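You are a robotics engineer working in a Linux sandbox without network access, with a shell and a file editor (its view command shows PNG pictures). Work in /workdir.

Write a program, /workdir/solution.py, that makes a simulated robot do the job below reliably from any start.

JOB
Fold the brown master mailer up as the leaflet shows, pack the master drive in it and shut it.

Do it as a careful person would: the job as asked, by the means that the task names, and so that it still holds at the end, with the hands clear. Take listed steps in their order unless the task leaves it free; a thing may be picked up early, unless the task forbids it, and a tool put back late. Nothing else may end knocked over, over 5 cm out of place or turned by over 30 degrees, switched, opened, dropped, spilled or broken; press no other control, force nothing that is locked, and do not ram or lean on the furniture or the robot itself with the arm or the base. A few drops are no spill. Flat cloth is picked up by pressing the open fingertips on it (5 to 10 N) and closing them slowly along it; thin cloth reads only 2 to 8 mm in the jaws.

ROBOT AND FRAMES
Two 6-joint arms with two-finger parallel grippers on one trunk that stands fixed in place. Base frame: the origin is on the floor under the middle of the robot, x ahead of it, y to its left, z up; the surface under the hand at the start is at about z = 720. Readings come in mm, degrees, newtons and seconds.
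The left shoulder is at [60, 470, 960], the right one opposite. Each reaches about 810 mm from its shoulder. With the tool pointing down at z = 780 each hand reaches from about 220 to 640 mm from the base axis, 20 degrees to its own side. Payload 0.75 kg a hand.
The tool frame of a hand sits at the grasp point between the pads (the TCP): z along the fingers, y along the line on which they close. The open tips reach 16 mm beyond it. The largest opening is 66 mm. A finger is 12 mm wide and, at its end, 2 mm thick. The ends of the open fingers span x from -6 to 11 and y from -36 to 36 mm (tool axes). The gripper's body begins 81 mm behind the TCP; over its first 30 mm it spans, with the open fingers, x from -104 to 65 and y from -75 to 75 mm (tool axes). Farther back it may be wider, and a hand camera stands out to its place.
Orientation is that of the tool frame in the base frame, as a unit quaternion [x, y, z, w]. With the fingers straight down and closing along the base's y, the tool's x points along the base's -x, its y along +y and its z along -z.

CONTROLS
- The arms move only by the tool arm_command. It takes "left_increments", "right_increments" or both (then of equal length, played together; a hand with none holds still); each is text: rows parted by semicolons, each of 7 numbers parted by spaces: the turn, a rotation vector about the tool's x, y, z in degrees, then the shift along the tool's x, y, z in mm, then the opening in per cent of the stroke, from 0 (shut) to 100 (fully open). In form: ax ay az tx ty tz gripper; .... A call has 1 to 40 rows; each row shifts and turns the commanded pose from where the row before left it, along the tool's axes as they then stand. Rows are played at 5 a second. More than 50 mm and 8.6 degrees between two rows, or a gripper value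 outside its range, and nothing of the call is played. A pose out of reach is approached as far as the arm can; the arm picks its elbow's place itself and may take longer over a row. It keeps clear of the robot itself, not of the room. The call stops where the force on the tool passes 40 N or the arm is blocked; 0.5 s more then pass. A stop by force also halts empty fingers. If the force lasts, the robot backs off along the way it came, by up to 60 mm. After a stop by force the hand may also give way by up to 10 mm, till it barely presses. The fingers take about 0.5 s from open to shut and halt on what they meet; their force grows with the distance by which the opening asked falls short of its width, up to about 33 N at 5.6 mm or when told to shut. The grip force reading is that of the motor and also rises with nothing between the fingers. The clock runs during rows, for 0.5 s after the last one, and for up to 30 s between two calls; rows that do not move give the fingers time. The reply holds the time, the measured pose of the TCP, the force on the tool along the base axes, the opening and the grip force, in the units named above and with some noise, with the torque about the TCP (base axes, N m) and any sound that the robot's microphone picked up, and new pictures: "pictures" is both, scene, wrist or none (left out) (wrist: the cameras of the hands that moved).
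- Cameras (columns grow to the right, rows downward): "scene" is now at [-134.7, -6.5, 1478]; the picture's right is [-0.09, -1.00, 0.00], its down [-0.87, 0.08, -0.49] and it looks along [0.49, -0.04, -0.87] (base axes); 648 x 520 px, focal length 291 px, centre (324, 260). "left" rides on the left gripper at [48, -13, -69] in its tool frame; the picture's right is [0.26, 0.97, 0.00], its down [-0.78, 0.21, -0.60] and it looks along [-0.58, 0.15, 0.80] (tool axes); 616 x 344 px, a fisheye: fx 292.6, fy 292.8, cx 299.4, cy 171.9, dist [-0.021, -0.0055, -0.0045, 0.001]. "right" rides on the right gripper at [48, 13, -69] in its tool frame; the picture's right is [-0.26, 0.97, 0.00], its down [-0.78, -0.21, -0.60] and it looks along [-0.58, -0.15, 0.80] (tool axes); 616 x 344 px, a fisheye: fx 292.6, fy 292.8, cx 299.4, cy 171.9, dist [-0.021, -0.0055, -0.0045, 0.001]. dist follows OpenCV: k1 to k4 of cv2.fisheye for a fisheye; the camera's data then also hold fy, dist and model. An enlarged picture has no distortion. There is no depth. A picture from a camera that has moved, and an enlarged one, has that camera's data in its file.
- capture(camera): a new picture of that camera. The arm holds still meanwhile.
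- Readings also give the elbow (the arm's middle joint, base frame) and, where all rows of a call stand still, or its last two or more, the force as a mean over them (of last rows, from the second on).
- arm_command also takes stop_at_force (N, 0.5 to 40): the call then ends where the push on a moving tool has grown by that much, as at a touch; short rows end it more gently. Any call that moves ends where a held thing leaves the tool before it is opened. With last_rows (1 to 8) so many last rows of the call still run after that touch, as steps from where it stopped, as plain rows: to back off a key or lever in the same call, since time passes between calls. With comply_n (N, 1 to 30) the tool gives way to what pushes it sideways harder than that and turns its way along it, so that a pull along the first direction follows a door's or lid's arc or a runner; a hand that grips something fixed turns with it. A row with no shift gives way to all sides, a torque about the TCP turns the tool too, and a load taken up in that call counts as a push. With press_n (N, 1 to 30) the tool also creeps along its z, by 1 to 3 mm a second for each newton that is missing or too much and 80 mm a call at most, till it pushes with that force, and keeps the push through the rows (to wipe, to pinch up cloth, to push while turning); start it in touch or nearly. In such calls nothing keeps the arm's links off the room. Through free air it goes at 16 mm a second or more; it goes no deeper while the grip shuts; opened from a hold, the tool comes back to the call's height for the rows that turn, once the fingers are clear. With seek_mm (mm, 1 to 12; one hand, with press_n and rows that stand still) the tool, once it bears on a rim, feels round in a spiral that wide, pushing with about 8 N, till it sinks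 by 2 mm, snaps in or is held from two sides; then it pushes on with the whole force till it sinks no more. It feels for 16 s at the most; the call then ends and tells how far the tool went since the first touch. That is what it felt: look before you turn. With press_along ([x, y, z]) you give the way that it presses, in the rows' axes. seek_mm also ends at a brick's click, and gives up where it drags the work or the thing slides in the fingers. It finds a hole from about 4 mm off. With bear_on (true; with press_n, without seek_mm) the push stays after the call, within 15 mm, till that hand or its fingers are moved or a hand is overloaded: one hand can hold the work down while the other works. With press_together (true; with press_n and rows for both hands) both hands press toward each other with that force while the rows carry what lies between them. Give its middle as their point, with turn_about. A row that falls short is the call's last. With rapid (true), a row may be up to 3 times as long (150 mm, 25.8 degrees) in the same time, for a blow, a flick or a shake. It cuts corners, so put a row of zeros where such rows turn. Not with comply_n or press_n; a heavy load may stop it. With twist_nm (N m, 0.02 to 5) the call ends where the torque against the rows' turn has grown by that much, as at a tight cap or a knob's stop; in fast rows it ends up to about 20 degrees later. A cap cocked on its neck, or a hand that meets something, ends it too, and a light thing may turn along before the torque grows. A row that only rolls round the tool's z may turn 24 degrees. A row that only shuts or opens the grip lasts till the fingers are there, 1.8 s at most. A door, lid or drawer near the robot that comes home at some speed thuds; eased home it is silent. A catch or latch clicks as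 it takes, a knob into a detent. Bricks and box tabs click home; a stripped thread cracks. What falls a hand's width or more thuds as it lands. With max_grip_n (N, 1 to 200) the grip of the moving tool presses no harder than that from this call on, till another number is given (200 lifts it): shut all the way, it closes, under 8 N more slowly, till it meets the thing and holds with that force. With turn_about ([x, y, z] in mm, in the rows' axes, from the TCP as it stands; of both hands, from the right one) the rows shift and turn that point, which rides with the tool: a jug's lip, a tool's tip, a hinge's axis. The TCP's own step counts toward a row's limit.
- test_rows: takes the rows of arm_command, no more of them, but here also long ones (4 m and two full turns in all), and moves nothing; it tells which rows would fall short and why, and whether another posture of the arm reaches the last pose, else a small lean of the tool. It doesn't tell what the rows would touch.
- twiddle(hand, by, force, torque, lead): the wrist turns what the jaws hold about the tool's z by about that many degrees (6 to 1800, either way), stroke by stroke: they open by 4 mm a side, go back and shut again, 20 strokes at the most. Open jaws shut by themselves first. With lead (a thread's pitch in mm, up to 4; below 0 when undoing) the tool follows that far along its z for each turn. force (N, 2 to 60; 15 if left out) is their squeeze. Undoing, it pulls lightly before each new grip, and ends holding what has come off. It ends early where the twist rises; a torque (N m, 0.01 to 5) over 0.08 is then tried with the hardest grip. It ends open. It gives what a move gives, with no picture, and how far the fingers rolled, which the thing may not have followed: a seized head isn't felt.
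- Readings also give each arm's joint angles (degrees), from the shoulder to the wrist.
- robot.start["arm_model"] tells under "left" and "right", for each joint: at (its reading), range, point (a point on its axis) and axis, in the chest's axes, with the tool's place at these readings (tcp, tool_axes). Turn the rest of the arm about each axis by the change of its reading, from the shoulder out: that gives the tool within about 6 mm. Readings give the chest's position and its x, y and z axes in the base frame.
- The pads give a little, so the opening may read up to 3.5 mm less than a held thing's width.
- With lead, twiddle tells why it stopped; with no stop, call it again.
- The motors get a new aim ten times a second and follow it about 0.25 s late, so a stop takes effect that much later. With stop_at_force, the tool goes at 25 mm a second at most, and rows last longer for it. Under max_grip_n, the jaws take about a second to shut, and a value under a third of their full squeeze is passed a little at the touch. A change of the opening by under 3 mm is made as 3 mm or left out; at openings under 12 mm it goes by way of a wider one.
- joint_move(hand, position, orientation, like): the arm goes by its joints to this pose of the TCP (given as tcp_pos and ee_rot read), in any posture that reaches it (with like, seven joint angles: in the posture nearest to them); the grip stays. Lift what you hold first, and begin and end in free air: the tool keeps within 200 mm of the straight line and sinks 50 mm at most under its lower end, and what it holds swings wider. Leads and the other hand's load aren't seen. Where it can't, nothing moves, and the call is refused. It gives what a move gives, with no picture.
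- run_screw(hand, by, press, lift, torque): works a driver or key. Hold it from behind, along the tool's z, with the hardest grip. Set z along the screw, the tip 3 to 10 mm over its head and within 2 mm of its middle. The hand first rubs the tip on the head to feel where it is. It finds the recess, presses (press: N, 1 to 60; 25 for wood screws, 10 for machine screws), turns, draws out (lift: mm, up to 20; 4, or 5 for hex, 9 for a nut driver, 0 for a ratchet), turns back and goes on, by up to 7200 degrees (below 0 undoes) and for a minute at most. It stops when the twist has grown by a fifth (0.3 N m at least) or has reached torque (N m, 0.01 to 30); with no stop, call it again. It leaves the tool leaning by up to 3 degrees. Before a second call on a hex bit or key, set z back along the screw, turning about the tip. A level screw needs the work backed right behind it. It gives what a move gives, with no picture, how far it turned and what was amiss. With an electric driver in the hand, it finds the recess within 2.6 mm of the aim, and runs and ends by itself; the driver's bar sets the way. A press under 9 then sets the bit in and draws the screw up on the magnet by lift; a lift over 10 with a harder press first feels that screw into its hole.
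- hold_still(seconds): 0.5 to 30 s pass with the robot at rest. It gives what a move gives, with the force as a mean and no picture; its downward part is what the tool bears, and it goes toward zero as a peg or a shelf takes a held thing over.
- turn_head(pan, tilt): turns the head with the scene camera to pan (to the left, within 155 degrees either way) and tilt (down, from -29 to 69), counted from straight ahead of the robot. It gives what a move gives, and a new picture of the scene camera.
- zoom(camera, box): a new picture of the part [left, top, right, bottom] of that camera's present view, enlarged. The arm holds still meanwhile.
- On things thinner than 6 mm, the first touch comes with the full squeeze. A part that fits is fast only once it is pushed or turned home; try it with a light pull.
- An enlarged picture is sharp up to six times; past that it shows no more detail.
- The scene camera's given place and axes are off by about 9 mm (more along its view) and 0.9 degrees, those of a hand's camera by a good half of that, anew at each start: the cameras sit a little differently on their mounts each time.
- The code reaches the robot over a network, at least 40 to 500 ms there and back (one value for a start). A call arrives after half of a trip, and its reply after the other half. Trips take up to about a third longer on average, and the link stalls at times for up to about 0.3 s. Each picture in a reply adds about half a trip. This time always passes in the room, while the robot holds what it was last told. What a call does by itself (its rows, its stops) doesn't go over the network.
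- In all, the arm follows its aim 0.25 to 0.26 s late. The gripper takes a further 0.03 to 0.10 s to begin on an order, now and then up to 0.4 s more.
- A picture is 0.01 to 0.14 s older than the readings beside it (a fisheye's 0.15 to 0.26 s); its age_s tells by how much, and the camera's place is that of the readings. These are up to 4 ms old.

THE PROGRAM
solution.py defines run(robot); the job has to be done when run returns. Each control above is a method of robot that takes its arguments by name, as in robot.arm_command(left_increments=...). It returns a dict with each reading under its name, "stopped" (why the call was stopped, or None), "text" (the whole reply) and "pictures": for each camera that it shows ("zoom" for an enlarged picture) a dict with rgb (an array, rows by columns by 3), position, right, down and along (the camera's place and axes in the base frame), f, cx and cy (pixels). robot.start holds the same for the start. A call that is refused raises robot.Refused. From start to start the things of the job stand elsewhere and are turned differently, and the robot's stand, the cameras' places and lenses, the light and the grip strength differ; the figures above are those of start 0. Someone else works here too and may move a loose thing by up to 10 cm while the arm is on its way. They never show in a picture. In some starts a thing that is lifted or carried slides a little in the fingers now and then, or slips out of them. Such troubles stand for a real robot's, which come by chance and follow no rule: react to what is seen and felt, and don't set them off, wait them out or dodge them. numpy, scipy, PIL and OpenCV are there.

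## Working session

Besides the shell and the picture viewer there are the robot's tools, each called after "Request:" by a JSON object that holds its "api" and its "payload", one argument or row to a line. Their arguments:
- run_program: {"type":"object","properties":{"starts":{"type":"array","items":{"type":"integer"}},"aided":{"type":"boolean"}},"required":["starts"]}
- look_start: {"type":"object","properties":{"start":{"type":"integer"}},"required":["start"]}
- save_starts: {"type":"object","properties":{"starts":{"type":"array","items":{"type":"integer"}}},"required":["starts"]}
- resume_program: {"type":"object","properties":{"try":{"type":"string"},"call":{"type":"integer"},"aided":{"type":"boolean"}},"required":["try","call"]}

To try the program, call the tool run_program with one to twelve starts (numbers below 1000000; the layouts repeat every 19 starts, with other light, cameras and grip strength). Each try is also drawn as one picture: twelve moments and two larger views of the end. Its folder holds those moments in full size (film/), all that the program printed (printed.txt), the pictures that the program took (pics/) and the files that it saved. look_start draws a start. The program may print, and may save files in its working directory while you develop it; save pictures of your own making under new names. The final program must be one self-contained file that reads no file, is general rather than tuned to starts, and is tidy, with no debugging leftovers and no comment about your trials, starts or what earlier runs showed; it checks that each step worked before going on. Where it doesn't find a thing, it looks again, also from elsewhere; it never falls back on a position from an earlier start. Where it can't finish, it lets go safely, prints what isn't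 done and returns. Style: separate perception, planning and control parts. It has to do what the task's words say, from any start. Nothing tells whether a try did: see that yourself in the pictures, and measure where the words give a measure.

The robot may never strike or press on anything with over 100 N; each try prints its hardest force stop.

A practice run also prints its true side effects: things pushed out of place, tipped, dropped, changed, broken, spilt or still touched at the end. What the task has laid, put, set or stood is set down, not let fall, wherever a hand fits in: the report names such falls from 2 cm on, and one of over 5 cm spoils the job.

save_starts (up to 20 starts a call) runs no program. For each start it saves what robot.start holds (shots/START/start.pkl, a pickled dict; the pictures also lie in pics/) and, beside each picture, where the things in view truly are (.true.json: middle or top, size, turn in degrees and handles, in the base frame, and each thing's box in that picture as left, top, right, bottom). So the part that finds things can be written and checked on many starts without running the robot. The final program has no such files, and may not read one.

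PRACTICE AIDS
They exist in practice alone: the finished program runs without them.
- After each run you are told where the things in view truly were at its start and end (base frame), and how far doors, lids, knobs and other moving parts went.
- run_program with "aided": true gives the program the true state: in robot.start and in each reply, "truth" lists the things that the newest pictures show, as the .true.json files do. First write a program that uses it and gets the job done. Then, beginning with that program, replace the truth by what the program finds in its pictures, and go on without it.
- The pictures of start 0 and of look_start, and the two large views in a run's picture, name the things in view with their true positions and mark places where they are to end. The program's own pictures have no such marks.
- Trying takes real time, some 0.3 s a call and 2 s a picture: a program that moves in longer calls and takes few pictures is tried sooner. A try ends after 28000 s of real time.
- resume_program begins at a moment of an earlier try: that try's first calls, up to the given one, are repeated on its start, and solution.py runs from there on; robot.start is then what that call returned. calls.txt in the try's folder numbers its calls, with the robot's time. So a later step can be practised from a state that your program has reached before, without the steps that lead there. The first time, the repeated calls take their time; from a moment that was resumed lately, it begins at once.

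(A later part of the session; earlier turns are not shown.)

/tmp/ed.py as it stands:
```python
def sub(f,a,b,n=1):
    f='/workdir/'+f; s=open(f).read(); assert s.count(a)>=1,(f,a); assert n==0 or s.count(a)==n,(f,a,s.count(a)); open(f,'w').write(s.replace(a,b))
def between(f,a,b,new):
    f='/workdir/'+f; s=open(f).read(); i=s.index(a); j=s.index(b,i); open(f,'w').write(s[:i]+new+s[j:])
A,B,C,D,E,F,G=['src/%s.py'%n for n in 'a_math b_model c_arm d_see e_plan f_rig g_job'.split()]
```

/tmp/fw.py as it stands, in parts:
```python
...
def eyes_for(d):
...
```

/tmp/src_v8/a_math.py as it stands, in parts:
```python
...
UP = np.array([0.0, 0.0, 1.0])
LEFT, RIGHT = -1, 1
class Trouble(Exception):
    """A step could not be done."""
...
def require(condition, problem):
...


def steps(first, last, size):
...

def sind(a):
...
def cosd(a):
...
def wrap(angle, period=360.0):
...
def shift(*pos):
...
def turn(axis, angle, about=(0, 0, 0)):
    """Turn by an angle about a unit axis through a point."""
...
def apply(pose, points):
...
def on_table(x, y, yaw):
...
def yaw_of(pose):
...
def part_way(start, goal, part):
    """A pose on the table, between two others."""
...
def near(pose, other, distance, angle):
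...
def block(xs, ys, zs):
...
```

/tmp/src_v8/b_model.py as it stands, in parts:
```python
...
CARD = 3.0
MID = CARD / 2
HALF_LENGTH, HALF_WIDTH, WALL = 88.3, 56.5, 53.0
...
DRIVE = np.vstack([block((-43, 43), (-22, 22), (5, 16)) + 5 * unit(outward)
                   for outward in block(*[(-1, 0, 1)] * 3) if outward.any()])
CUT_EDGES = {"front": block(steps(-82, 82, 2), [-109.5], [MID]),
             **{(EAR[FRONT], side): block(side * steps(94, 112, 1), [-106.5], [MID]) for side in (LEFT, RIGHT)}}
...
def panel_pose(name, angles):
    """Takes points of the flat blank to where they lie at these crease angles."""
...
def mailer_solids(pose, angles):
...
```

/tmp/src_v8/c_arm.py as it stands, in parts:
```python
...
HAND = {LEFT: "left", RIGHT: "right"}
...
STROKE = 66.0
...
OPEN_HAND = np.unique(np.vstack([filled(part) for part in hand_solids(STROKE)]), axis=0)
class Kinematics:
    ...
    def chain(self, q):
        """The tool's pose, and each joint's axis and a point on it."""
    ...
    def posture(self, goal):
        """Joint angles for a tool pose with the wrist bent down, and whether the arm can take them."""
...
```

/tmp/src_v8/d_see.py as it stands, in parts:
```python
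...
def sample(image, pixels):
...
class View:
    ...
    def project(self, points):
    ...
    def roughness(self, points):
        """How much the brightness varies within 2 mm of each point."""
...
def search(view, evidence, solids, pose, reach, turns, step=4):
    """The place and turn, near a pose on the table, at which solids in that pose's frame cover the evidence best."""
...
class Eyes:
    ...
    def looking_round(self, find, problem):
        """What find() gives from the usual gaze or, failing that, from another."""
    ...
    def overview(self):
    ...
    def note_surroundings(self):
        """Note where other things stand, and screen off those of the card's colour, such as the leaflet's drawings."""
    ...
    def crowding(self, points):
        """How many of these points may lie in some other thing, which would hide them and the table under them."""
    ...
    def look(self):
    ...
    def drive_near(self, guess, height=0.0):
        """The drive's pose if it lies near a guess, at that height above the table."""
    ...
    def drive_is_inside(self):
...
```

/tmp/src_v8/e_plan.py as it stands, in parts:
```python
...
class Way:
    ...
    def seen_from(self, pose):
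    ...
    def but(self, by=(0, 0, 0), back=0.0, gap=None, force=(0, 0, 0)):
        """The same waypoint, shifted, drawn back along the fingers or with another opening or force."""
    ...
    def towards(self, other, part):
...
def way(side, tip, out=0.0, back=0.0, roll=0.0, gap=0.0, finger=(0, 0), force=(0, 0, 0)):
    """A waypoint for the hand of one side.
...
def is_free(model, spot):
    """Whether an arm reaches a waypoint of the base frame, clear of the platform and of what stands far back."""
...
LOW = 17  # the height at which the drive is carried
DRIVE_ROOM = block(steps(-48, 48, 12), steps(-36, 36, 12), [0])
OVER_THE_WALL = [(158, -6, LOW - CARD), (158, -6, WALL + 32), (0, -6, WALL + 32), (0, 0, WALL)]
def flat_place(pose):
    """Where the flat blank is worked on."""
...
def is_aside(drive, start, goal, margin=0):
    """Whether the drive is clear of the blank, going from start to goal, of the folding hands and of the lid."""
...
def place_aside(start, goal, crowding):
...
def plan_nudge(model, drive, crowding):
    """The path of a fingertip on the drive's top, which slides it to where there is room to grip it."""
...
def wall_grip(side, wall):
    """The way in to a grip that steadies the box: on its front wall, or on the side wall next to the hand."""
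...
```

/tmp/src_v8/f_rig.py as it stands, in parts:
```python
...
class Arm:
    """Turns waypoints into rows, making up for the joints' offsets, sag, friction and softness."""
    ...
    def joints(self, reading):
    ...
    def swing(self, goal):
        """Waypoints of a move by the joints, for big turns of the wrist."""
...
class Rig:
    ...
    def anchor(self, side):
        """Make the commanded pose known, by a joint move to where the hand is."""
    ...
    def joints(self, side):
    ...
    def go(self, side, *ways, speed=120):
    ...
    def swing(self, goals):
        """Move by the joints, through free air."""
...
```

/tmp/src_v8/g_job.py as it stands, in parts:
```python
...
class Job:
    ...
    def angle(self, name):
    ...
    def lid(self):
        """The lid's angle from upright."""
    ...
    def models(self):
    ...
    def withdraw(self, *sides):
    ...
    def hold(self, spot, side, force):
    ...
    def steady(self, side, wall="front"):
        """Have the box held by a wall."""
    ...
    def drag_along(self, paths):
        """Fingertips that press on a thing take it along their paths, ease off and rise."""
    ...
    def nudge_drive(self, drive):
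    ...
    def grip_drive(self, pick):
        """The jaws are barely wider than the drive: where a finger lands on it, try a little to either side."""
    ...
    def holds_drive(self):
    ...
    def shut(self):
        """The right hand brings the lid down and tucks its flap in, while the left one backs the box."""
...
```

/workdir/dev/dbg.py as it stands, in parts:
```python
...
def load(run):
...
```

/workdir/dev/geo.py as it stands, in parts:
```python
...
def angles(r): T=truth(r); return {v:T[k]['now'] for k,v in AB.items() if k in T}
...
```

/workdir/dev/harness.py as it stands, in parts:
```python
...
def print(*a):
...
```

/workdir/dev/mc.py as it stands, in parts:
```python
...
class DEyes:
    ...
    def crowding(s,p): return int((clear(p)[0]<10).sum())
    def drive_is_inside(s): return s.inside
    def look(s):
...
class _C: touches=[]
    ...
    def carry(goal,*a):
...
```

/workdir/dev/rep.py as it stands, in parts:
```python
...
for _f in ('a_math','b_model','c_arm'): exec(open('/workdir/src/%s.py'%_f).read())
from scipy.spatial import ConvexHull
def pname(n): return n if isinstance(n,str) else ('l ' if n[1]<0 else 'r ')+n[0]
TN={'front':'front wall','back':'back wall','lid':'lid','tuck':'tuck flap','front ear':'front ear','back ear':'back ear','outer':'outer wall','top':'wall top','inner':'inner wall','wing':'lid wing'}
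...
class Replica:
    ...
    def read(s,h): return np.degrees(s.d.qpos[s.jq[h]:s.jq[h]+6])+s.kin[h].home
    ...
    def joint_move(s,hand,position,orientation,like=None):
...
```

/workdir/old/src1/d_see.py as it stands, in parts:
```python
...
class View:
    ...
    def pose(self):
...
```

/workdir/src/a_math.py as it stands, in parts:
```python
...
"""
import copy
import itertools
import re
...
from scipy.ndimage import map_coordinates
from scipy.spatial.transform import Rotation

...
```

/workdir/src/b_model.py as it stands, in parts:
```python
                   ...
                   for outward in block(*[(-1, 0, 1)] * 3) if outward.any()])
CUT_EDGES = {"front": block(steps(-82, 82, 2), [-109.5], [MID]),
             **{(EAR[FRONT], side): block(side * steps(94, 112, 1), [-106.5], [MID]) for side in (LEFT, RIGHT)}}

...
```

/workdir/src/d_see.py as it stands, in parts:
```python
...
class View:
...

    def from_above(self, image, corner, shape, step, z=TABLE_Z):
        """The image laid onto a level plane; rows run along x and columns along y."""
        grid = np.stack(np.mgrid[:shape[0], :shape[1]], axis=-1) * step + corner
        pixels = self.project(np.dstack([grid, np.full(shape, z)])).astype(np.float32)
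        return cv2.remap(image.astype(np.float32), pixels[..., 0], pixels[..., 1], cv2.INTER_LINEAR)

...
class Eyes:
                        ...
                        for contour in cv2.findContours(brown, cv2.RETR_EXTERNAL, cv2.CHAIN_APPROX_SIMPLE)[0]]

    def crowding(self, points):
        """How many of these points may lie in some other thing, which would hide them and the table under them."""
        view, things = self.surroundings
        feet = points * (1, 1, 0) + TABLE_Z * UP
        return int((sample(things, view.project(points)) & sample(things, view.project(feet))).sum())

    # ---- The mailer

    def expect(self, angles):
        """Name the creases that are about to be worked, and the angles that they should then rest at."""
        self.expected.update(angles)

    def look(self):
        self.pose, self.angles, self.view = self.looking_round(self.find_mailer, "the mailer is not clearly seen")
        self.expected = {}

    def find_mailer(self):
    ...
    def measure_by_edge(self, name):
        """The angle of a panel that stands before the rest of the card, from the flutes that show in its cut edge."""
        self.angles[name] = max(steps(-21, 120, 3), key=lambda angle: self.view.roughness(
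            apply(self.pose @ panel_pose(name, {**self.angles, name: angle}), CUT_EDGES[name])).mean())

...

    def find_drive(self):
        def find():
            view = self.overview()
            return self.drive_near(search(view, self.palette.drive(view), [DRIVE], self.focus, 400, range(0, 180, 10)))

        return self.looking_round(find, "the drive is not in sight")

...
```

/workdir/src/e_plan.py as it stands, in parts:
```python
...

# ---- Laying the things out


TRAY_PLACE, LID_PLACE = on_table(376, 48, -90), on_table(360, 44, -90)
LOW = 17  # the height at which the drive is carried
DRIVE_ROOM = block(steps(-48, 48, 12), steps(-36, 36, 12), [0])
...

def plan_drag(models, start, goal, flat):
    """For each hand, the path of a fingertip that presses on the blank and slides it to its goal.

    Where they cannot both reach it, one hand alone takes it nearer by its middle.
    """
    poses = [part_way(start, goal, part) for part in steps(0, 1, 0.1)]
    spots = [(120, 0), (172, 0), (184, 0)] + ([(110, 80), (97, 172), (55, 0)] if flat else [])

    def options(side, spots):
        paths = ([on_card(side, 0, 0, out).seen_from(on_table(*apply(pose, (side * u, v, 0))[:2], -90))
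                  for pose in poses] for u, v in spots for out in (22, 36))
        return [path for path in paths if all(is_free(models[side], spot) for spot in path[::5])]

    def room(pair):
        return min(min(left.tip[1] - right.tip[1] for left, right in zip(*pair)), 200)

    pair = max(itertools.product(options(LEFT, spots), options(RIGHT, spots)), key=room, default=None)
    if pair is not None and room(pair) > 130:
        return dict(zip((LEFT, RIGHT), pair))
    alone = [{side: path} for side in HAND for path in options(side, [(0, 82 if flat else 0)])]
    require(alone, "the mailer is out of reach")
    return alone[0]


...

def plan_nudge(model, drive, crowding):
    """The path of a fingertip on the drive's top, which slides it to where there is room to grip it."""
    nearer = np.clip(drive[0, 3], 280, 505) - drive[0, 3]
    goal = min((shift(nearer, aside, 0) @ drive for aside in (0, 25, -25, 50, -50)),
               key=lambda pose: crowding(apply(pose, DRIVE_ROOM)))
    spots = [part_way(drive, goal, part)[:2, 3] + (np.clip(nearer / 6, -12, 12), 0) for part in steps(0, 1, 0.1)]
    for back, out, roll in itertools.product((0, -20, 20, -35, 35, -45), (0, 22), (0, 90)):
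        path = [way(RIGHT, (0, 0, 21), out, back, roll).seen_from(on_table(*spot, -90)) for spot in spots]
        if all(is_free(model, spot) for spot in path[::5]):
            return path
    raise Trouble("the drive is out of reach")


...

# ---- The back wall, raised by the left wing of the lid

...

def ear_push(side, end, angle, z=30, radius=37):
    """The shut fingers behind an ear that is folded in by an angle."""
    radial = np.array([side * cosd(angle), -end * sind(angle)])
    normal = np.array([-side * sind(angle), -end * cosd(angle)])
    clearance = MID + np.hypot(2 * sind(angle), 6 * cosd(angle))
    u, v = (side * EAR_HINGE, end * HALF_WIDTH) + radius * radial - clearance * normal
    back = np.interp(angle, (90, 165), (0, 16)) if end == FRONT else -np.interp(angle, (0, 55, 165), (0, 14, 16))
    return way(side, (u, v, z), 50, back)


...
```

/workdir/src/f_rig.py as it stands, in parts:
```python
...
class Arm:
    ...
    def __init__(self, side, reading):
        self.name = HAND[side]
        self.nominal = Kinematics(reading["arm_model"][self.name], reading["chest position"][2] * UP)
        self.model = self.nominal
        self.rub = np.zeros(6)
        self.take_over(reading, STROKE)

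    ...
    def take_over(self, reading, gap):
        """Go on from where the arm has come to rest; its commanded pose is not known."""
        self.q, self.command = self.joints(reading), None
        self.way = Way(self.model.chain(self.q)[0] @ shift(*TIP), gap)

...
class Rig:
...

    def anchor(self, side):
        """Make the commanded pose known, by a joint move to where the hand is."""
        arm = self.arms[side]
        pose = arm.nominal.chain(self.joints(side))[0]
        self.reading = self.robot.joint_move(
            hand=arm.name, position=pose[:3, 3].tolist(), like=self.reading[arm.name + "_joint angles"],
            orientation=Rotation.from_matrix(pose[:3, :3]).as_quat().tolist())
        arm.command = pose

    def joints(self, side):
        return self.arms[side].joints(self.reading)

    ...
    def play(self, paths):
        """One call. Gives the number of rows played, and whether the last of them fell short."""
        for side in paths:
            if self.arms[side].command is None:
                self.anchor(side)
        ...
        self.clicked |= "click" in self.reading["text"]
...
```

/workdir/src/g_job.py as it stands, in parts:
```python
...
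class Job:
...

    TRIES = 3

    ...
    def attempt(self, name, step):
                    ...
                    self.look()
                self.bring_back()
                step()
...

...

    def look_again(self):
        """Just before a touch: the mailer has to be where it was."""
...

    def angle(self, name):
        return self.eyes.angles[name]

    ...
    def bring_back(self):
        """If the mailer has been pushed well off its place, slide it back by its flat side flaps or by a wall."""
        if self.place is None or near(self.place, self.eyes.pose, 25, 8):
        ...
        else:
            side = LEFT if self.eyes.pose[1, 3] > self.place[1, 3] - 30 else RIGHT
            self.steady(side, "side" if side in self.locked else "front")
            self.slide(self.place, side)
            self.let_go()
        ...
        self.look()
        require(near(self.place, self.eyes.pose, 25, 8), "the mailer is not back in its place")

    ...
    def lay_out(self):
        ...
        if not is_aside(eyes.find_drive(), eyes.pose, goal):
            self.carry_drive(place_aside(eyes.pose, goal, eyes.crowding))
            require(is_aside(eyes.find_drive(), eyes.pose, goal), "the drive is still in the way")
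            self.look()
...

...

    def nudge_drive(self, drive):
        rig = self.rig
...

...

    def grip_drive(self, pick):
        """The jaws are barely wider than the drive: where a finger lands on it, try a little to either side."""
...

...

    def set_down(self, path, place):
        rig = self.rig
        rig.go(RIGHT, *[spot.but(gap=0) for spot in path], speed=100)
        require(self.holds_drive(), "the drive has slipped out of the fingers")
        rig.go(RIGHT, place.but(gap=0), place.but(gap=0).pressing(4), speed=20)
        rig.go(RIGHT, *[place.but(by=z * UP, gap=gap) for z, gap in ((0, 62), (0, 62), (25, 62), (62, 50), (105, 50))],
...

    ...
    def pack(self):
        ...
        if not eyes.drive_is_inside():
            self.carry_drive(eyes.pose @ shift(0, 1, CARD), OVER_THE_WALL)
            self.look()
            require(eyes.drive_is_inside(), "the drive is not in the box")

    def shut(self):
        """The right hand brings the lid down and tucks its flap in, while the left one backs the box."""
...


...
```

```bash
cd /workdir; cat > /tmp/e1.py <<'E'
import sys; sys.path.insert(0,'/tmp')
from ed import *
sub(A,'import copy\n','import contextlib\nimport copy\n')
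sub(A,'from scipy.spatial.transform import Rotation','from scipy.spatial import ConvexHull\nfrom scipy.spatial.transform import Rotation')
sub(B,'block(steps(-82, 82, 2), [-109.5], [MID])','block(steps(-82, 82, 1), [-109.5], [MID])')
sub(B,'side * steps(94, 112, 1)','side * steps(100, 116, 1)')
# perception
sub(D,'''    def from_above(self, image''','''    def fluting(self, points):
        """How much a row of points looks like a cut edge of the card, which varies both across and along itself."""
        along = np.diff(sample(np.log(self.light + 10), self.project(points)))
        return np.median(self.roughness(points)) * np.abs(along).mean()

    def from_above(self, image''')
sub(D,'''max(steps(-21, 120, 3), key=lambda angle: self.view.roughness(
            apply(self.pose @ panel_pose(name, {**self.angles, name: angle}), CUT_EDGES[name])).mean())''','''max(steps(-21, 120, 1.5), key=lambda angle: self.view.fluting(
            apply(self.pose @ panel_pose(name, {**self.angles, name: angle}), CUT_EDGES[name])))''')
sub(D,'''    # ---- The mailer

''','''    def obstacles(self):
        """A count like crowding, which also takes in the points next to the mailer as it now stands."""
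        planes = ConvexHull(np.vstack(mailer_solids(self.pose, self.angles))).equations
        return lambda points: self.crowding(points) + ((points @ planes[:, :3].T + planes[:, 3]).max(axis=1) < 12).sum()

    # ---- The mailer

''')
between(D,'    def find_drive(self):','    def drive_is_inside','''    def spot_drive(self):
        """The drive's pose if it shows anywhere on the table."""
        view = self.overview()
        return self.drive_near(search(view, self.palette.drive(view), [DRIVE], self.focus, 400, range(0, 180, 10)))

    def find_drive(self):
        return self.looking_round(self.spot_drive, "the drive is not in sight")

''')
# planning
sub(E,'''# ---- Laying the things out


TRAY_PLACE, LID_PLACE = on_table(376, 48, -90), on_table(360, 44, -90)
''','''def risk(spots, obstacles):
    """A cost for the parts of a hand that may touch something at these waypoints."""
    return 10 * np.sqrt(sum(obstacles(apply(spot.tcp, OPEN_HAND)) for spot in spots))


def cheapest(options, problem):
    require(options, problem)
    return min(options, key=lambda option: option[0])[1]


# ---- Laying the things out


TRAY_PLACE, LID_PLACE, ROOMY_PLACE = on_table(376, 48, -90), on_table(360, 44, -90), on_table(360, 140, -90)
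''')
between(E,'def plan_nudge(','# ---- The back wall, raised','''def plan_nudge(model, drive, obstacles):
    """The path of a fingertip on the drive's top, which slides it to where there is room to grip it."""
    nearer = np.clip(drive[0, 3], 280, 505) - drive[0, 3]
    goal = min((shift(nearer, aside, 0) @ drive for aside in (0, -25, 25, -50, 50)),
               key=lambda pose: obstacles(apply(pose, DRIVE_ROOM)))
    spots = [part_way(drive, goal, part)[:2, 3] + (np.clip(nearer / 6, -12, 12), 0) for part in steps(0, 1, 0.1)]
    options = []
    for back, out, roll in itertools.product((0, -20, 20, -35, 35, -45), (0, 22, 36), (0, 90)):
        path = [way(RIGHT, (0, 0, 21), out, back, roll).seen_from(on_table(*spot, -90)) for spot in spots]
        if all(is_free(model, spot) for spot in path[::5]):
            passed = [path[0].but(by=45 * UP), *path[::2], path[-1].but(by=45 * UP)]
            options.append((risk(passed, obstacles) + out / 2 + abs(back), path))
    return cheapest(options, "the drive is out of reach")


def plan_carry(model, drive, goal, route, obstacles):
    """The grip on the drive, the waypoints of its route and the grip at its goal (either way round).

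    An upright hand is best, but it leans to keep within reach, and clear of the mailer and of other things.
    """
    options = []
    for out, back in itertools.product((0, 12, 24, 34), (0, 10, -10)):
        grip = way(RIGHT, (0, 0, 6 + 21 * abs(sind(back))), out, back, 90, STROKE)
        ends = [[spot for spot in (grip.seen_from(pose), grip.seen_from(pose @ turn(UP, 180)))
                 if is_free(model, spot) and is_free(model, spot.but(by=80 * UP))] for pose in (drive, goal)]
        for pick, place in itertools.product(*ends):
            first, last = (model.posture(spot.tcp)[0][5] for spot in (pick, place))
            if abs(last - first) > 150 or max(abs(first), abs(last)) > 160:
                continue
            path = [pick.but(by=LOW * UP), *[place.but(by=goal[:3, :3] @ by) for by in route], place.but(by=LOW * UP)]
            passed = [pick.but(by=45 * UP), pick] + [path[0].towards(path[1], part) for part in steps(0.2, 1, 0.2)]
            cost = risk(passed, obstacles) + out + 1.5 * abs(back) + abs(last - first) / 20
            options.append((cost, (pick, path, place)))
    return cheapest(options, "the drive is out of reach")


''')
sub(E,'''def ear_push(side''','''def plan_slide(models, start, goal, locked):
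    """A hand, and a wall that it can hold, to slide the box by."""
    for side in HAND:
        wall = "side" if side in locked else "front"
        if all(is_free(models[side], wall_grip(side, wall)[-1].seen_from(pose)) for pose in (start, goal)):
            return side, wall
    raise Trouble("the box is out of reach")


def ear_push(side''')
# control: arms
sub(F,'''        self.rub = np.zeros(6)
''','''        self.rub, self.command = np.zeros(6), None
''')
sub(F,'self.q, self.command = self.joints(reading), None','self.q, self.anchored = self.joints(reading), False')
between(F,'    def anchor(self, side):','    def joints(self, side):','''    def anchor(self, side):
        """Make the commanded pose known, by a joint move to where the hand is; till one is taken, it is a guess."""
        arm = self.arms[side]
        arm.command = pose = arm.nominal.chain(self.joints(side))[0]
        with contextlib.suppress(self.robot.Refused):
            self.reading = self.robot.joint_move(
                hand=arm.name, position=pose[:3, 3].tolist(), like=self.reading[arm.name + "_joint angles"],
                orientation=Rotation.from_matrix(pose[:3, :3]).as_quat().tolist())
            arm.anchored = True

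''')
sub(F,'if self.arms[side].command is None:','if not self.arms[side].anchored:')
# control: job
sub(G,'TRIES = 3','TRIES = 4')
between(G,'    def look_again(self):','    def angle(self','''    def check_mailer(self, within):
        """Just before a touch: the mailer has to be where it was."""
        before = self.eyes.pose
        self.eyes.look()
        require(near(before, self.eyes.pose, within, within / 2), "the mailer has moved")

    def look_again(self):
        self.check_mailer(16)
        self.rig.work = self.eyes.pose

''')
sub(G,'''If the mailer has been pushed well off its place, slide it back by its flat side flaps or by a wall.''','''If the mailer is well off its place, slide it there by its flat side flaps or by a wall.''')
sub(G,'''            side = LEFT if self.eyes.pose[1, 3] > self.place[1, 3] - 30 else RIGHT
            self.steady(side, "side" if side in self.locked else "front")
''','''            side, wall = plan_slide(self.models, self.eyes.pose, self.place, self.locked)
            self.steady(side, wall)
''')
sub(G,'the mailer is not back in its place','the mailer is not in its place')
sub(G,'bring_back','bring_to_place',0)
sub(G,'''            self.carry_drive(place_aside(eyes.pose, goal, eyes.crowding))
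''','''            drive = self.drive_within_reach()
            self.carry_drive(drive, place_aside(eyes.pose, goal, eyes.crowding))
''')
between(G,'    def nudge_drive(self, drive):','    def grip_drive(self','''    def drive_within_reach(self):
        """The drive's pose, after a fingertip has slid it if it lay too far off or too near to be gripped."""
        rig, eyes = self.rig, self.eyes
        drive = eyes.find_drive()
        if 250 < drive[0, 3] < 535:
            return drive
        rig.work = np.eye(4)
        path = plan_nudge(self.models[RIGHT], drive, eyes.obstacles())
        rig.swing({RIGHT: path[0].but(by=90 * UP)})
        self.check_drive(drive, 12)
        self.hold(path[0], RIGHT, 8)
        self.drag_along({RIGHT: path})
        self.withdraw(RIGHT)
        self.look_again()
        return eyes.find_drive()

    def check_drive(self, drive, within):
        """The drive has to be where it was."""
        seen = self.eyes.drive_near(drive)
        require(seen is not None and near(drive, seen, within, within + 1), "the drive has moved")

    def carry_drive(self, drive, goal, route=()):
        """Carry the drive to a goal, low over the table; `route` holds the shifts from the goal to pass on the way."""
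        rig = self.rig
        rig.work = np.eye(4)
        pick, path, place = plan_carry(self.models[RIGHT], drive, goal, route, self.eyes.obstacles())
        rig.swing({RIGHT: pick.but(by=110 * UP)})
        rig.go(RIGHT, pick.but(by=45 * UP))
        self.check_drive(drive, 4)
        self.grip_drive(pick)
        self.check_drive(drive, 15)
        try:
            self.carry(*path[:2])
            if route:
                self.check_mailer(8)
                self.carry(*path[2:])
            self.set_down(place)
        except self.mishaps:
            if self.holds_drive():
                self.carry(rig.way(RIGHT).but(by=20 * UP), pick.but(by=(WALL + 32) * UP), path[0])
                self.set_down(pick)
            raise
        self.withdraw(RIGHT)

''')
sub(G,'''    def set_down(self, path, place):
        rig = self.rig
        rig.go(RIGHT, *[spot.but(gap=0) for spot in path], speed=100)
        require(self.holds_drive(), "the drive has slipped out of the fingers")
''','''    def carry(self, *path):
        self.rig.go(RIGHT, *[spot.but(gap=0) for spot in path], speed=100)
        require(self.holds_drive(), "the drive has slipped out of the fingers")

    def set_down(self, place):
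        rig = self.rig
''')
sub(G,'''            self.carry_drive(eyes.pose @ shift(0, 1, CARD), OVER_THE_WALL)
            self.look()
            require(eyes.drive_is_inside(), "the drive is not in the box")
''','''            self.make_room()
            drive = self.drive_within_reach()
            self.carry_drive(drive, eyes.pose @ shift(0, 1, CARD), OVER_THE_WALL)
            self.look()
            require(eyes.drive_is_inside(), "the drive is not in the box")
        self.place = LID_PLACE

    def make_room(self):
        """Slide the box away from a drive that lies close to it, or may be hidden behind its lid."""
        drive = self.eyes.spot_drive()
        if drive is None or self.eyes.pose[1, 3] - drive[1, 3] < 140:
            self.place = ROOMY_PLACE
            self.bring_to_place()
''')
E
python3 /tmp/e1.py && cat src/[a-g]_*.py > /tmp/all.py && python3 -m py_compile /tmp/all.py && awk 'length>120' /tmp/all.py; python3 -m pyflakes /tmp/all.py 2>&1 | head
cat > /tmp/mcp.py <<'E'
import sys; sys.path.insert(0,'/tmp')
from fw import *
import pickle
from multiprocessing import Pool
ang={'front':90,'back':90,'lid':-43,'tuck':67,**{(n,s):a for n,a in (('front ear',90),('back ear',90),('outer',90),('top',90),('inner',90),('wing',100)) for s in HAND}}
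def one(d):
    n=int(d.split('start')[1]); st=pickle.load(open('shots/%d/start.pkl'%(n%19),'rb')); M=Arm(RIGHT,st).nominal
    R,e=eyes_for(d); Z=[int(f[-12:-9]) for f in sorted(glob.glob(d+'/pics/*_zoom.png'))]
    R.queue=[Z[11],Z[12],Z[13]]; e.note_surroundings(); R.queue=[Z[11],Z[12]]; D0=e.find_drive()
    goal=flat_place(e.pose)
    if not is_aside(D0,e.pose,goal): D0=place_aside(e.pose,goal,e.crowding)
    rng=np.random.default_rng(n); out=[]; e.angles.update(ang)
    for k in range(9):
        a=rng.uniform(0,360); r=rng.uniform(40,100)*(k>0); D=shift(r*cosd(a),r*sind(a),0)@D0@turn(UP,rng.uniform(-25,25)*(k>0))
        if k and e.crowding(apply(D,block(steps(-40,40,10),steps(-20,20,10),[0])))>12: continue
        e.pose=LID_PLACE; t='%d k%d (%.0f %.0f %.0f)'%(n,k,D[0,3],D[1,3],wrap(yaw_of(D)+90,180))
        if e.pose[1,3]-D[1,3]<140: e.pose=ROOMY_PLACE; t+=' ROOM'
        H=ConvexHull(np.vstack(mailer_solids(e.pose,e.angles))).equations
        def clear(spots): return min(float((apply(s.tcp,OPEN_HAND)@H[:,:3].T+H[:,3]).max(1).min()) for s in spots)
        def lean(w): z=w.pose[:3,2]; return '%.0f/%.0f'%(np.degrees(np.arctan2(z[1],-z[2])),np.degrees(np.arctan2(-z[0],-z[2])))
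        try:
            if not 250<D[0,3]<535:
                p=plan_nudge(M,D,e.obstacles()); t+=' nudge %s clr %.0f crowd %d'%(lean(p[0]),clear(p),max(e.crowding(apply(s.tcp,OPEN_HAND)) for s in p)); D=shift(*(p[-1].tip-p[0].tip))@D
            pick,path,place=plan_carry(M,D,e.pose@shift(0,1,CARD),OVER_THE_WALL,e.obstacles())
            sp=[pick]+[path[0].towards(path[1],x) for x in steps(0,1,.1)]
            t+=' carry %s cam%+.0f clr %.0f crowd %d'%(lean(pick),-place.pose[1,0],clear(sp),max(e.crowding(apply(s.tcp,OPEN_HAND)) for s in sp))
        except Trouble as x: t+=' !!'+str(x)
        out.append(t)
    return out
if __name__=='__main__':
    ds=sorted(glob.glob('runs/04[89]_*'))
    with Pool(4) as p:
        for o in p.imap(one,ds): print('\n'.join(o),flush=True)
E
nproc; time python3 /tmp/mcp.py > /tmp/mcp.txt; grep ' k0 ' /tmp/mcp.txt; echo; grep -c . /tmp/mcp.txt; grep '!!' /tmp/mcp.txt; echo; grep -E 'clr (-|[0-5] )' /tmp/mcp.txt
```

```text
python3.13: No module named pyflakes
2
1007 k0 (492 -180 0) carry 12/0 cam+1 clr 24 crowd 0
1008 k0 (492 -152 0) carry 12/0 cam+1 clr 16 crowd 0
1009 k0 (492 -122 0) carry -0/-10 cam-1 clr 16 crowd 0
1010 k0 (492 -122 0) carry -0/-10 cam-1 clr 16 crowd 0
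1011 k0 (492 -205 0) carry 12/0 cam+1 clr 29 crowd 0
1012 k0 (492 -235 0) carry -0/-10 cam-1 clr 17 crowd 0
1013 k0 (492 -122 0) carry -0/-10 cam-1 clr 16 crowd 0
1014 k0 (492 -217 0) carry 12/0 cam+1 clr 30 crowd 0
1015 k0 (492 -122 0) carry -0/-10 cam-1 clr 16 crowd 0
1016 k0 (492 -189 0) carry 12/0 cam+1 clr 26 crowd 0
1017 k0 (492 -122 0) carry 12/0 cam+1 clr -2 crowd 7
1018 k0 (492 -122 0) carry -0/-10 cam-1 clr 16 crowd 0
1019 k0 (520 -175 34) carry 6/-8 cam-1 clr 17 crowd 0
1020 k0 (492 -122 0) carry -0/-10 cam-1 clr 16 crowd 0
1021 k0 (492 -180 0) carry 12/0 cam+1 clr 24 crowd 0
1022 k0 (492 -122 0) carry 12/-10 cam+1 clr -1 crowd 14
1023 k0 (492 -122 0) carry -0/-10 cam-1 clr 16 crowd 0
1024 k0 (492 -122 0) carry -0/-10 cam-1 clr 16 crowd 0
1025 k0 (492 -122 0) carry 12/0 cam+1 clr -2 crowd 0

168
1010 k6 (530 -89 24) ROOM !!the drive is out of reach
1017 k3 (526 -75 20) ROOM !!the drive is out of reach

1010 k4 (588 -97 10) nudge 22/-45 clr 5 crowd 0 carry 34/6 cam+1 clr 38 crowd 0
1015 k8 (547 -133 7) nudge 0/-35 clr 14 crowd 0 carry 12/2 cam+1 clr 5 crowd 0
1017 k0 (492 -122 0) carry 12/0 cam+1 clr -2 crowd 7
1017 k6 (542 -101 20) nudge 22/-20 clr 2 crowd 7 carry 15/-5 cam+1 clr -12 crowd 0
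1022 k0 (492 -122 0) carry 12/-10 cam+1 clr -1 crowd 14
1025 k0 (492 -122 0) carry 12/0 cam+1 clr -2 crowd 0
real	2m36.370s
user	5m8.741s
sys	0m0.936s
```

```bash
cd /workdir; cat > /tmp/mcp0.py <<'E'
import sys; sys.path.insert(0,'/tmp')
from fw import *
import pickle
OLD={}; exec(''.join(open(f).read() for f in sorted(glob.glob('/tmp/src_v8/[a-g]_*.py'))),OLD)
from multiprocessing import Pool
ang={'front':90,'back':90,'lid':-43,'tuck':67,**{(n,s):a for n,a in (('front ear',90),('back ear',90),('outer',90),('top',90),('inner',90),('wing',100)) for s in HAND}}
def one(d):
    n=int(d.split('start')[1]); st=pickle.load(open('shots/%d/start.pkl'%(n%19),'rb')); M=Arm(RIGHT,st).nominal
    R,e=eyes_for(d); Z=[int(f[-12:-9]) for f in sorted(glob.glob(d+'/pics/*_zoom.png'))]
    R.queue=[Z[11],Z[12],Z[13]]; e.note_surroundings(); R.queue=[Z[11],Z[12]]; D=e.find_drive()
    goal=flat_place(e.pose); t='%d'%n
    def lean(w): z=w.pose[:3,2]; return '%.0f/%.0f'%(np.degrees(np.arctan2(z[1],-z[2])),np.degrees(np.arctan2(-z[0],-z[2])))
    def both(D,G,route):
        t=''; m=np.vstack(mailer_solids(e.pose,e.angles)); H=ConvexHull(m).equations
        for pick,path,place in (OLD['plan_carry'](M,D,G,route,e.crowding,m),plan_carry(M,D,G,route,e.obstacles())):
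            sp=[pick]+[path[0].towards(path[1],x) for x in steps(0,1,.1)]
            c=[float((apply(s.tcp,OPEN_HAND)@H[:,:3].T+H[:,3]).max(1).min()) for s in sp]
            t+=' | %s cam%+.0f clr %.0f@%d cr %d'%(lean(pick),-place.pose[1,0],min(c),np.argmin(c),max(e.crowding(apply(s.tcp,OPEN_HAND)) for s in sp))
        return t
    if not is_aside(D,e.pose,goal):
        G=place_aside(e.pose,goal,e.crowding); t+=' aside'+both(D,G,()); D=G
    e.angles.update(ang); e.pose=LID_PLACE
    return t+'  PACK (%.0f %.0f)'%tuple(D[:2,3])+both(D,e.pose@shift(0,1,CARD),OVER_THE_WALL)
if __name__=='__main__':
    with Pool(2) as p:
        for o in p.imap(one,sorted(glob.glob('runs/04[89]_*'))): print(o,flush=True)
E
ls /tmp/src_v8; python3 /tmp/mcp0.py
```

```text
a_math.py
b_model.py
c_arm.py
d_see.py
e_plan.py
f_rig.py
g_job.py
1007 aside | 0/-0 cam+1 clr 38@0 cr 0 | 0/-0 cam+1 clr 38@0 cr 0  PACK (492 -180) | 12/0 cam+1 clr 24@8 cr 0 | 12/0 cam+1 clr 24@8 cr 0
1008 aside | 10/6 cam+1 clr 55@9 cr 0 | 10/6 cam+1 clr 55@9 cr 0  PACK (492 -152) | 12/0 cam+1 clr 16@6 cr 0 | 12/0 cam+1 clr 16@6 cr 0
1009 aside | 0/-0 cam+1 clr 59@7 cr 0 | 0/-0 cam+1 clr 59@7 cr 0  PACK (492 -122) | -0/-10 cam-1 clr 16@10 cr 0 | -0/-10 cam-1 clr 16@10 cr 0
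1010 aside | 0/-0 cam+1 clr 48@6 cr 0 | 0/-0 cam+1 clr 48@6 cr 0  PACK (492 -122) | -0/-10 cam-1 clr 16@10 cr 0 | -0/-10 cam-1 clr 16@10 cr 0
1011 aside | 0/-0 cam+1 clr 38@6 cr 0 | 0/-0 cam+1 clr 38@6 cr 0  PACK (492 -205) | 12/0 cam+1 clr 29@9 cr 0 | 12/0 cam+1 clr 29@9 cr 0
1012 aside | 0/-0 cam+1 clr 5@0 cr 0 | 10/2 cam+1 clr 12@0 cr 3  PACK (492 -235) | -0/-10 cam-1 clr 17@11 cr 0 | -0/-10 cam-1 clr 17@11 cr 0
1013 aside | 0/-0 cam+1 clr 45@0 cr 0 | 0/-0 cam+1 clr 45@0 cr 0  PACK (492 -122) | -0/-10 cam-1 clr 16@10 cr 0 | -0/-10 cam-1 clr 16@10 cr 0
1014 aside | 0/-0 cam+1 clr 48@11 cr 0 | 0/-0 cam+1 clr 48@11 cr 0  PACK (492 -217) | 12/0 cam+1 clr 30@9 cr 0 | 12/0 cam+1 clr 30@9 cr 0
1015 aside | -10/1 cam+1 clr 50@6 cr 1 | -10/1 cam+1 clr 50@6 cr 1  PACK (492 -122) | -0/-10 cam-1 clr 16@10 cr 0 | -0/-10 cam-1 clr 16@10 cr 0
1016 aside | 0/-0 cam+1 clr 21@0 cr 0 | 0/-0 cam+1 clr 21@0 cr 0  PACK (492 -189) | 12/0 cam+1 clr 26@8 cr 0 | 12/0 cam+1 clr 26@8 cr 0
1017 aside | 0/-0 cam+1 clr 80@0 cr 0 | 0/-0 cam+1 clr 80@0 cr 0  PACK (492 -122) | 12/0 cam+1 clr -2@0 cr 7 | 12/0 cam+1 clr -2@0 cr 7
1018 aside | 0/-0 cam+1 clr 51@2 cr 0 | 0/-0 cam+1 clr 51@2 cr 0  PACK (492 -122) | -0/-10 cam-1 clr 16@10 cr 0 | -0/-10 cam-1 clr 16@10 cr 0
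1019  PACK (520 -175) | 6/-8 cam-1 clr 17@11 cr 0 | 6/-8 cam-1 clr 17@11 cr 0
1020 aside | 12/-1 cam+1 clr 77@0 cr 0 | 12/-1 cam+1 clr 77@0 cr 0  PACK (492 -122) | -0/-10 cam-1 clr 16@10 cr 0 | -0/-10 cam-1 clr 16@10 cr 0
1021 aside | 0/-0 cam+1 clr 20@8 cr 0 | 0/-0 cam+1 clr 20@8 cr 0  PACK (492 -180) | 12/0 cam+1 clr 24@8 cr 0 | 12/0 cam+1 clr 24@8 cr 0
1022 aside | 15/0 cam-1 clr 28@0 cr 4 | 15/0 cam-1 clr 28@0 cr 4  PACK (492 -122) | 12/0 cam+1 clr -2@0 cr 32 | 12/-10 cam+1 clr -1@0 cr 14
1023 aside | 0/-0 cam-1 clr 46@3 cr 0 | 0/-0 cam-1 clr 46@3 cr 0  PACK (492 -122) | -0/-10 cam-1 clr 16@10 cr 0 | -0/-10 cam-1 clr 16@10 cr 0
1024 aside | 0/-0 cam+1 clr 30@0 cr 0 | 0/-0 cam+1 clr 30@0 cr 0  PACK (492 -122) | -0/-10 cam-1 clr 16@10 cr 0 | -0/-10 cam-1 clr 16@10 cr 0
1025 aside | 0/-0 cam+1 clr 73@0 cr 0 | 0/-0 cam+1 clr 73@0 cr 0  PACK (492 -122) | 12/0 cam+1 clr -2@0 cr 0 | 12/0 cam+1 clr -2@0 cr 0
```

```bash
cd /workdir; cat > /tmp/e2.py <<'E'
import sys; sys.path.insert(0,'/tmp')
from ed import *
sub(E,'TRAY_PLACE, LID_PLACE, ROOMY_PLACE = on_table(376, 48, -90), on_table(360, 44, -90), on_table(360, 140, -90)','TRAY_PLACE, LID_PLACE = on_table(376, 48, -90), on_table(360, 44, -90)')
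sub(E,'''def plan_drag(''','''def packing_place(drive):
    """Where the box leaves room to get at the drive. A drive that is not seen may lie behind the lid."""
    room = 100 if drive is None else LID_PLACE[1, 3] - drive[1, 3]
    return LID_PLACE if room > 150 else shift(0, min(190 - room, 90), 0) @ LID_PLACE


def plan_drag(''')
sub(G,'''            self.make_room()
''','''            self.place = packing_place(eyes.spot_drive())
            self.bring_to_place()
''')
between(G,'    def make_room(self):','    def shut(self):','')
E
python3 /tmp/e2.py; sed -i "s|if e.pose\[1,3\]-D\[1,3\]<140: e.pose=ROOMY_PLACE; t+=' ROOM'|e.pose=packing_place(D); t+=' box%.0f'%e.pose[1,3]|; s|for k in range(9)|for k in range(1,17)|; s|Pool(4)|Pool(2)|" /tmp/mcp.py; time python3 /tmp/mcp.py > /tmp/mcp.txt;  grep -c . /tmp/mcp.txt; grep -c nudge /tmp/mcp.txt; grep -vc box44 /tmp/mcp.txt; grep '!!' /tmp/mcp.txt; echo; grep -E 'clr (-|[0-5] )' /tmp/mcp.txt; echo; grep -E 'crowd ([2-9][0-9]|[0-9][0-9][0-9])' /tmp/mcp.txt
```

```text
298
73
83
1010 k7 (530 -89 24) box101 !!the drive is out of reach

1015 k9 (547 -133 7) box44 nudge 0/-35 clr 14 crowd 0 carry 12/2 cam+1 clr 5 crowd 0
1017 k1 (570 -166 24) box44 nudge 0/-20 clr -12 crowd 46 carry -11/-5 cam+1 clr 9 crowd 8
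1022 k1 (587 -122 4) box44 nudge 0/-35 clr -36 crowd 28 carry 12/1 cam+1 clr -15 crowd 20
1025 k15 (555 -124 24) box44 nudge 0/-35 clr 6 crowd 0 carry 11/5 cam+1 clr 0 crowd 0

1007 k6 (530 -246 -14) box44 carry -2/-10 cam-1 clr 17 crowd 23
1007 k9 (492 -272 12) box44 carry -14/7 cam+1 clr 33 crowd 33
1012 k4 (466 -315 -15) box44 carry -3/-10 cam-1 clr 17 crowd 68
1012 k9 (511 -290 -8) box44 carry -1/-10 cam-1 clr 17 crowd 32
1013 k9 (539 -209 13) box44 nudge 0/-20 clr 30 crowd 25 carry 12/3 cam+1 clr 25 crowd 18
1013 k10 (504 -191 3) box44 carry 12/1 cam+1 clr 26 crowd 37
1013 k15 (477 -202 11) box44 carry -14/8 cam+1 clr 21 crowd 20
1015 k6 (462 -192 -18) box44 carry 8/-13 cam+1 clr 39 crowd 38
1015 k7 (530 -204 6) box44 carry 1/-10 cam-1 clr 17 crowd 68
1015 k13 (520 -203 8) box44 carry 12/2 cam+1 clr 27 crowd 77
1016 k12 (533 -274 15) box44 carry -12/-3 cam+1 clr 29 crowd 48
1017 k1 (570 -166 24) box44 nudge 0/-20 clr -12 crowd 46 carry -11/-5 cam+1 clr 9 crowd 8
1017 k2 (456 -148 -4) box44 carry -1/-10 cam-1 clr 17 crowd 38
1017 k3 (440 -166 -9) box44 carry -2/-10 cam-1 clr 17 crowd 36
1017 k5 (512 -178 15) box44 carry 3/-10 cam-1 clr 17 crowd 147
1017 k6 (415 -146 -21) box44 carry 8/-14 cam+1 clr 17 crowd 35
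1017 k11 (442 -148 -20) box44 carry 8/-13 cam+1 clr 15 crowd 33
1017 k14 (476 -182 20) box44 carry -15/5 cam+1 clr 17 crowd 61
1017 k15 (506 -165 19) box44 carry 3/-9 cam-1 clr 17 crowd 106
1018 k11 (500 -210 -14) box44 carry 12/-3 cam+1 clr 27 crowd 55
1019 k9 (540 -256 57) box44 nudge 0/-20 clr 101 crowd 32 carry -21/-16 cam+1 clr 64 crowd 0
1021 k4 (485 -267 -22) box44 carry -4/-9 cam-1 clr 17 crowd 21
1022 k1 (587 -122 4) box44 nudge 0/-35 clr -36 crowd 28 carry 12/1 cam+1 clr -15 crowd 20
1022 k2 (449 -178 12) box44 carry -14/7 cam+1 clr 15 crowd 35
1022 k3 (507 -183 -18) box44 carry -3/-10 cam-1 clr 17 crowd 244
1022 k4 (493 -185 19) box44 carry -14/6 cam+1 clr 16 crowd 176
1022 k6 (472 -205 -18) box44 carry -3/-10 cam-1 clr 17 crowd 134
1022 k11 (458 -179 8) box44 carry -13/8 cam+1 clr 14 crowd 55
1022 k16 (460 -199 13) box44 carry -14/7 cam+1 clr 22 crowd 94
1023 k2 (490 -211 -12) box44 carry -2/-10 cam-1 clr 17 crowd 85
1023 k4 (502 -184 -17) box44 carry 9/-13 cam+1 clr 32 crowd 44
1023 k6 (503 -186 -11) box44 carry 10/-12 cam+1 clr 34 crowd 51
1023 k16 (525 -192 11) box44 carry 2/-10 cam-1 clr 17 crowd 80
1024 k13 (519 -218 4) box44 carry 1/-10 cam-1 clr 17 crowd 86
1025 k1 (526 -192 -17) box44 carry -3/-10 cam-1 clr 17 crowd 44
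1025 k3 (469 -155 5) box44 carry 12/1 cam+1 clr 21 crowd 56
1025 k4 (530 -160 17) box44 carry 3/-10 cam-1 clr 17 crowd 49
1025 k7 (521 -155 5) box44 carry 12/1 cam+1 clr 15 crowd 32
1025 k12 (507 -171 16) box44 carry 12/3 cam+1 clr 22 crowd 88
1025 k13 (459 -176 -14) box44 carry -3/-10 cam-1 clr 17 crowd 29
1025 k14 (517 -196 15) box44 carry 3/-10 cam-1 clr 17 crowd 167
real	4m43.619s
user	9m2.214s
sys	0m0.765s
```

```bash
cd /workdir; cat > /tmp/scan.py <<'E'
import sys; sys.path.insert(0,'/tmp')
from fw import *
import pickle
from multiprocessing import Pool
st=pickle.load(open('shots/3/start.pkl','rb')); M=Arm(RIGHT,st).nominal
def one(a):
    x,y=a; t=''
    for r in range(-90,90,15):
        D=on_table(x,y,-90+r)
        try: plan_carry(M,D,packing_place(D)@shift(0,1,CARD),OVER_THE_WALL,lambda p:0); t+='o'
        except Trouble: t+='X'
    return t
if __name__=='__main__':
    with Pool(2) as p:
        ys=(-30,-80,-130,-200,-300)
        for x in (515,525,535): print(x,p.map(one,[(x,y) for y in ys]),flush=True)
E
time python3 /tmp/scan.py
```

```text
515 ['ooooooooXXXX', 'ooooooooooXo', 'oooooooooooo', 'oooooooooooo', 'oooooooooooo']
525 ['ooooooooXXXX', 'oooooooooXXo', 'oooooooooooo', 'oooooooooooo', 'oooooooooooo']
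535 ['oooooooXXXXX', 'oooooooXXXXo', 'oooooooooooo', 'oooooooooooo', 'oooooooooooo']
real	3m6.453s
user	5m39.800s
sys	0m0.113s
```

```bash
cd /workdir; cat > /tmp/e3.py <<'E'
import sys; sys.path.insert(0,'/tmp')
from ed import *
between(E,'def packing_place(drive):','def plan_drag(','''def way_to_go(drive):
    """The shift along x that would bring the drive to where an upright hand grips it at ease; 0 if it is not needed."""
    x, y = drive[:2, 3]
    by = np.clip(x, 280, 505 - 0.9 * max(0, y + 120)) - x
    return by if abs(by) > 30 else 0.0


def packing_place(drive):
    """Where the box leaves room to get at the drive. A drive that is not seen may lie behind the lid."""
    lacking = 90 if drive is None else (200 if way_to_go(drive) else 150) - (LID_PLACE[1, 3] - drive[1, 3])
    return shift(0, min(lacking + 40, 90), 0) @ LID_PLACE if lacking > 0 else LID_PLACE


''')
sub(E,'nearer = np.clip(drive[0, 3], 280, 505) - drive[0, 3]','nearer = way_to_go(drive)')
sub(G,'if 250 < drive[0, 3] < 535:','if not way_to_go(drive):')
E
python3 /tmp/e3.py; python3 - <<'E'
import json,glob
for n in range(19):
    T=json.load(open(glob.glob('/workdir/shots/%d/pics/*scene.true.json'%n)[0]))
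    T=T if isinstance(T,list) else T.get('things',T)
    print(n,[(t['centre'],t['yaw']) for t in T if t['name']=='master drive'])
E
sed -i "s|if not 250<D\[0,3\]<535:|if way_to_go(D):|; s|rng.uniform(-25,25)|rng.uniform(-35,35)|" /tmp/mcp.py; time python3 /tmp/mcp.py > /tmp/mcp.txt;  grep -c . /tmp/mcp.txt; grep -c nudge /tmp/mcp.txt; grep -vc box44 /tmp/mcp.txt; grep '!!' /tmp/mcp.txt; echo; grep -E 'clr (-|[0-5] )' /tmp/mcp.txt; grep nudge /tmp/mcp.txt | awk '{for(i=1;i<=NF;i++) if($i=="nudge") print $(i+1)}' | sort | uniq -c
```

```text
0 [([388.0, -261.0, 730.0], -3.0)]
1 [([246.0, -168.0, 730.0], 122.0)]
2 [([305.0, -241.0, 730.0], 24.0)]
3 [([293.0, -152.0, 730.0], -99.0)]
4 [([366.0, -249.0, 730.0], 8.0)]
5 [([392.0, -247.0, 730.0], 13.0)]
6 [([467.0, -90.0, 730.0], 107.0)]
7 [([491.0, -219.0, 730.0], -123.0)]
8 [([410.0, -192.0, 730.0], -6.0)]
9 [([472.0, -147.0, 730.0], -13.0)]
10 [([319.0, -111.0, 730.0], -27.0)]
11 [([261.0, -158.0, 730.0], -126.0)]
12 [([510.0, -174.0, 730.0], -57.0)]
13 [([510.0, -91.0, 730.0], -94.0)]
14 [([306.0, -287.0, 730.0], -85.0)]
15 [([440.0, 25.0, 730.0], 52.0)]
16 [([294.0, -136.0, 730.0], -26.0)]
17 [([384.0, -76.0, 730.0], -141.0)]
18 [([331.0, -109.0, 730.0], -55.0)]
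299
101
100

1017 k1 (570 -166 33) box44 nudge 0/-20 clr -12 crowd 46 carry -10/-7 cam+1 clr 11 crowd 9
      3 0/-0
     46 0/-20
     10 0/-35
      9 0/-45
      5 22/-20
     28 22/0
real	4m16.698s
user	8m21.254s
sys	0m0.886s
```

```bash
cd /workdir; cat > /tmp/e4.py <<'E'
import sys; sys.path.insert(0,'/tmp')
from ed import *
sub(E,'''    x, y = drive[:2, 3]
    by = np.clip(x, 280, 505 - 0.9 * max(0, y + 120)) - x
''','''    by = np.clip(drive[0, 3], 280, 505) - drive[0, 3]
''')
sub(E,'''The shift along x that would bring the drive to where an upright hand grips it at ease; 0 if it is not needed.''','''The shift along x that brings the drive to where it can be gripped; 0 if it lies there already.''')
E
python3 /tmp/e4.py; cat src/[a-g]_*.py > /tmp/all.py && python3 -m py_compile /tmp/all.py && awk 'length>120' /tmp/all.py
python3 - <<'E'
import glob,re,numpy as np
sh=[];ev=[];cal=[]
for f in sorted(glob.glob('/workdir/runs/04[3-7]*/out.txt')+glob.glob('/workdir/runs/05[0-2]*/out.txt')):
    t=open(f).read()
    sh+=[(float(m.group(2)),f[14:27],m.group(1)) for m in re.finditer(r'see (\d+) sh (\S+)',t)]
    ev+=re.findall(r'even (.*)',t); cal+=[int(x) for x in re.findall(r'cal (\d+)',t)]
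sh.sort(); print(len(sh),sh[:14],np.percentile([s[0] for s in sh],[1,5,50])); print(ev); print(np.bincount(cal))
E
```

```text
1498 [(0.07, '051_start148/', '52'), (0.14, '051_start140/', '52'), (0.18, '051_start149/', '52'), (0.72, '051_start149/', '207'), (0.72, '052_start154/', '160'), (0.73, '051_start149/', '194'), (0.74, '051_start149/', '205'), (0.74, '051_start149/', '217'), (0.75, '043_start79/o', '104'), (0.75, '043_start87/o', '200'), (0.76, '045_start87/o', '166'), (0.77, '045_start87/o', '153'), (0.77, '045_start87/o', '164'), (0.77, '051_start148/', '217')] [0.79 0.86 0.94]
['True [0.14, 0.1]', 'True [0.14, 0.12]', 'True [0.14, 0.08]', 'True [0.37, 0.07]', 'True [0.09, 0.12]', 'True [0.08, 0.11]', 'True [0.15, 0.07]', 'True [0.16, 0.09]', 'True [0.12, 0.09]', 'True [0.14, 0.07]', 'True [0.11, 0.13]', 'True [0.07, 0.16]', 'True [0.12, 0.09]', 'True [0.06, 0.13]', 'True [0.17, 0.08]', 'True [0.2, 0.08]', 'True [0.1, 0.1]', 'True [0.14, 0.07]', 'True [0.1, 0.16]', 'True [0.18, 0.11]', 'True [0.13, 0.09]', 'True [0.11, 0.15]', 'True [0.06, 0.14]', 'True [0.2, 0.07]', 'True [0.1, 0.11]', 'True [0.09, 0.12]']
[ 0  0  0  0  0  0  2  4  0  0  0  1  1  5 29 57  2]
```

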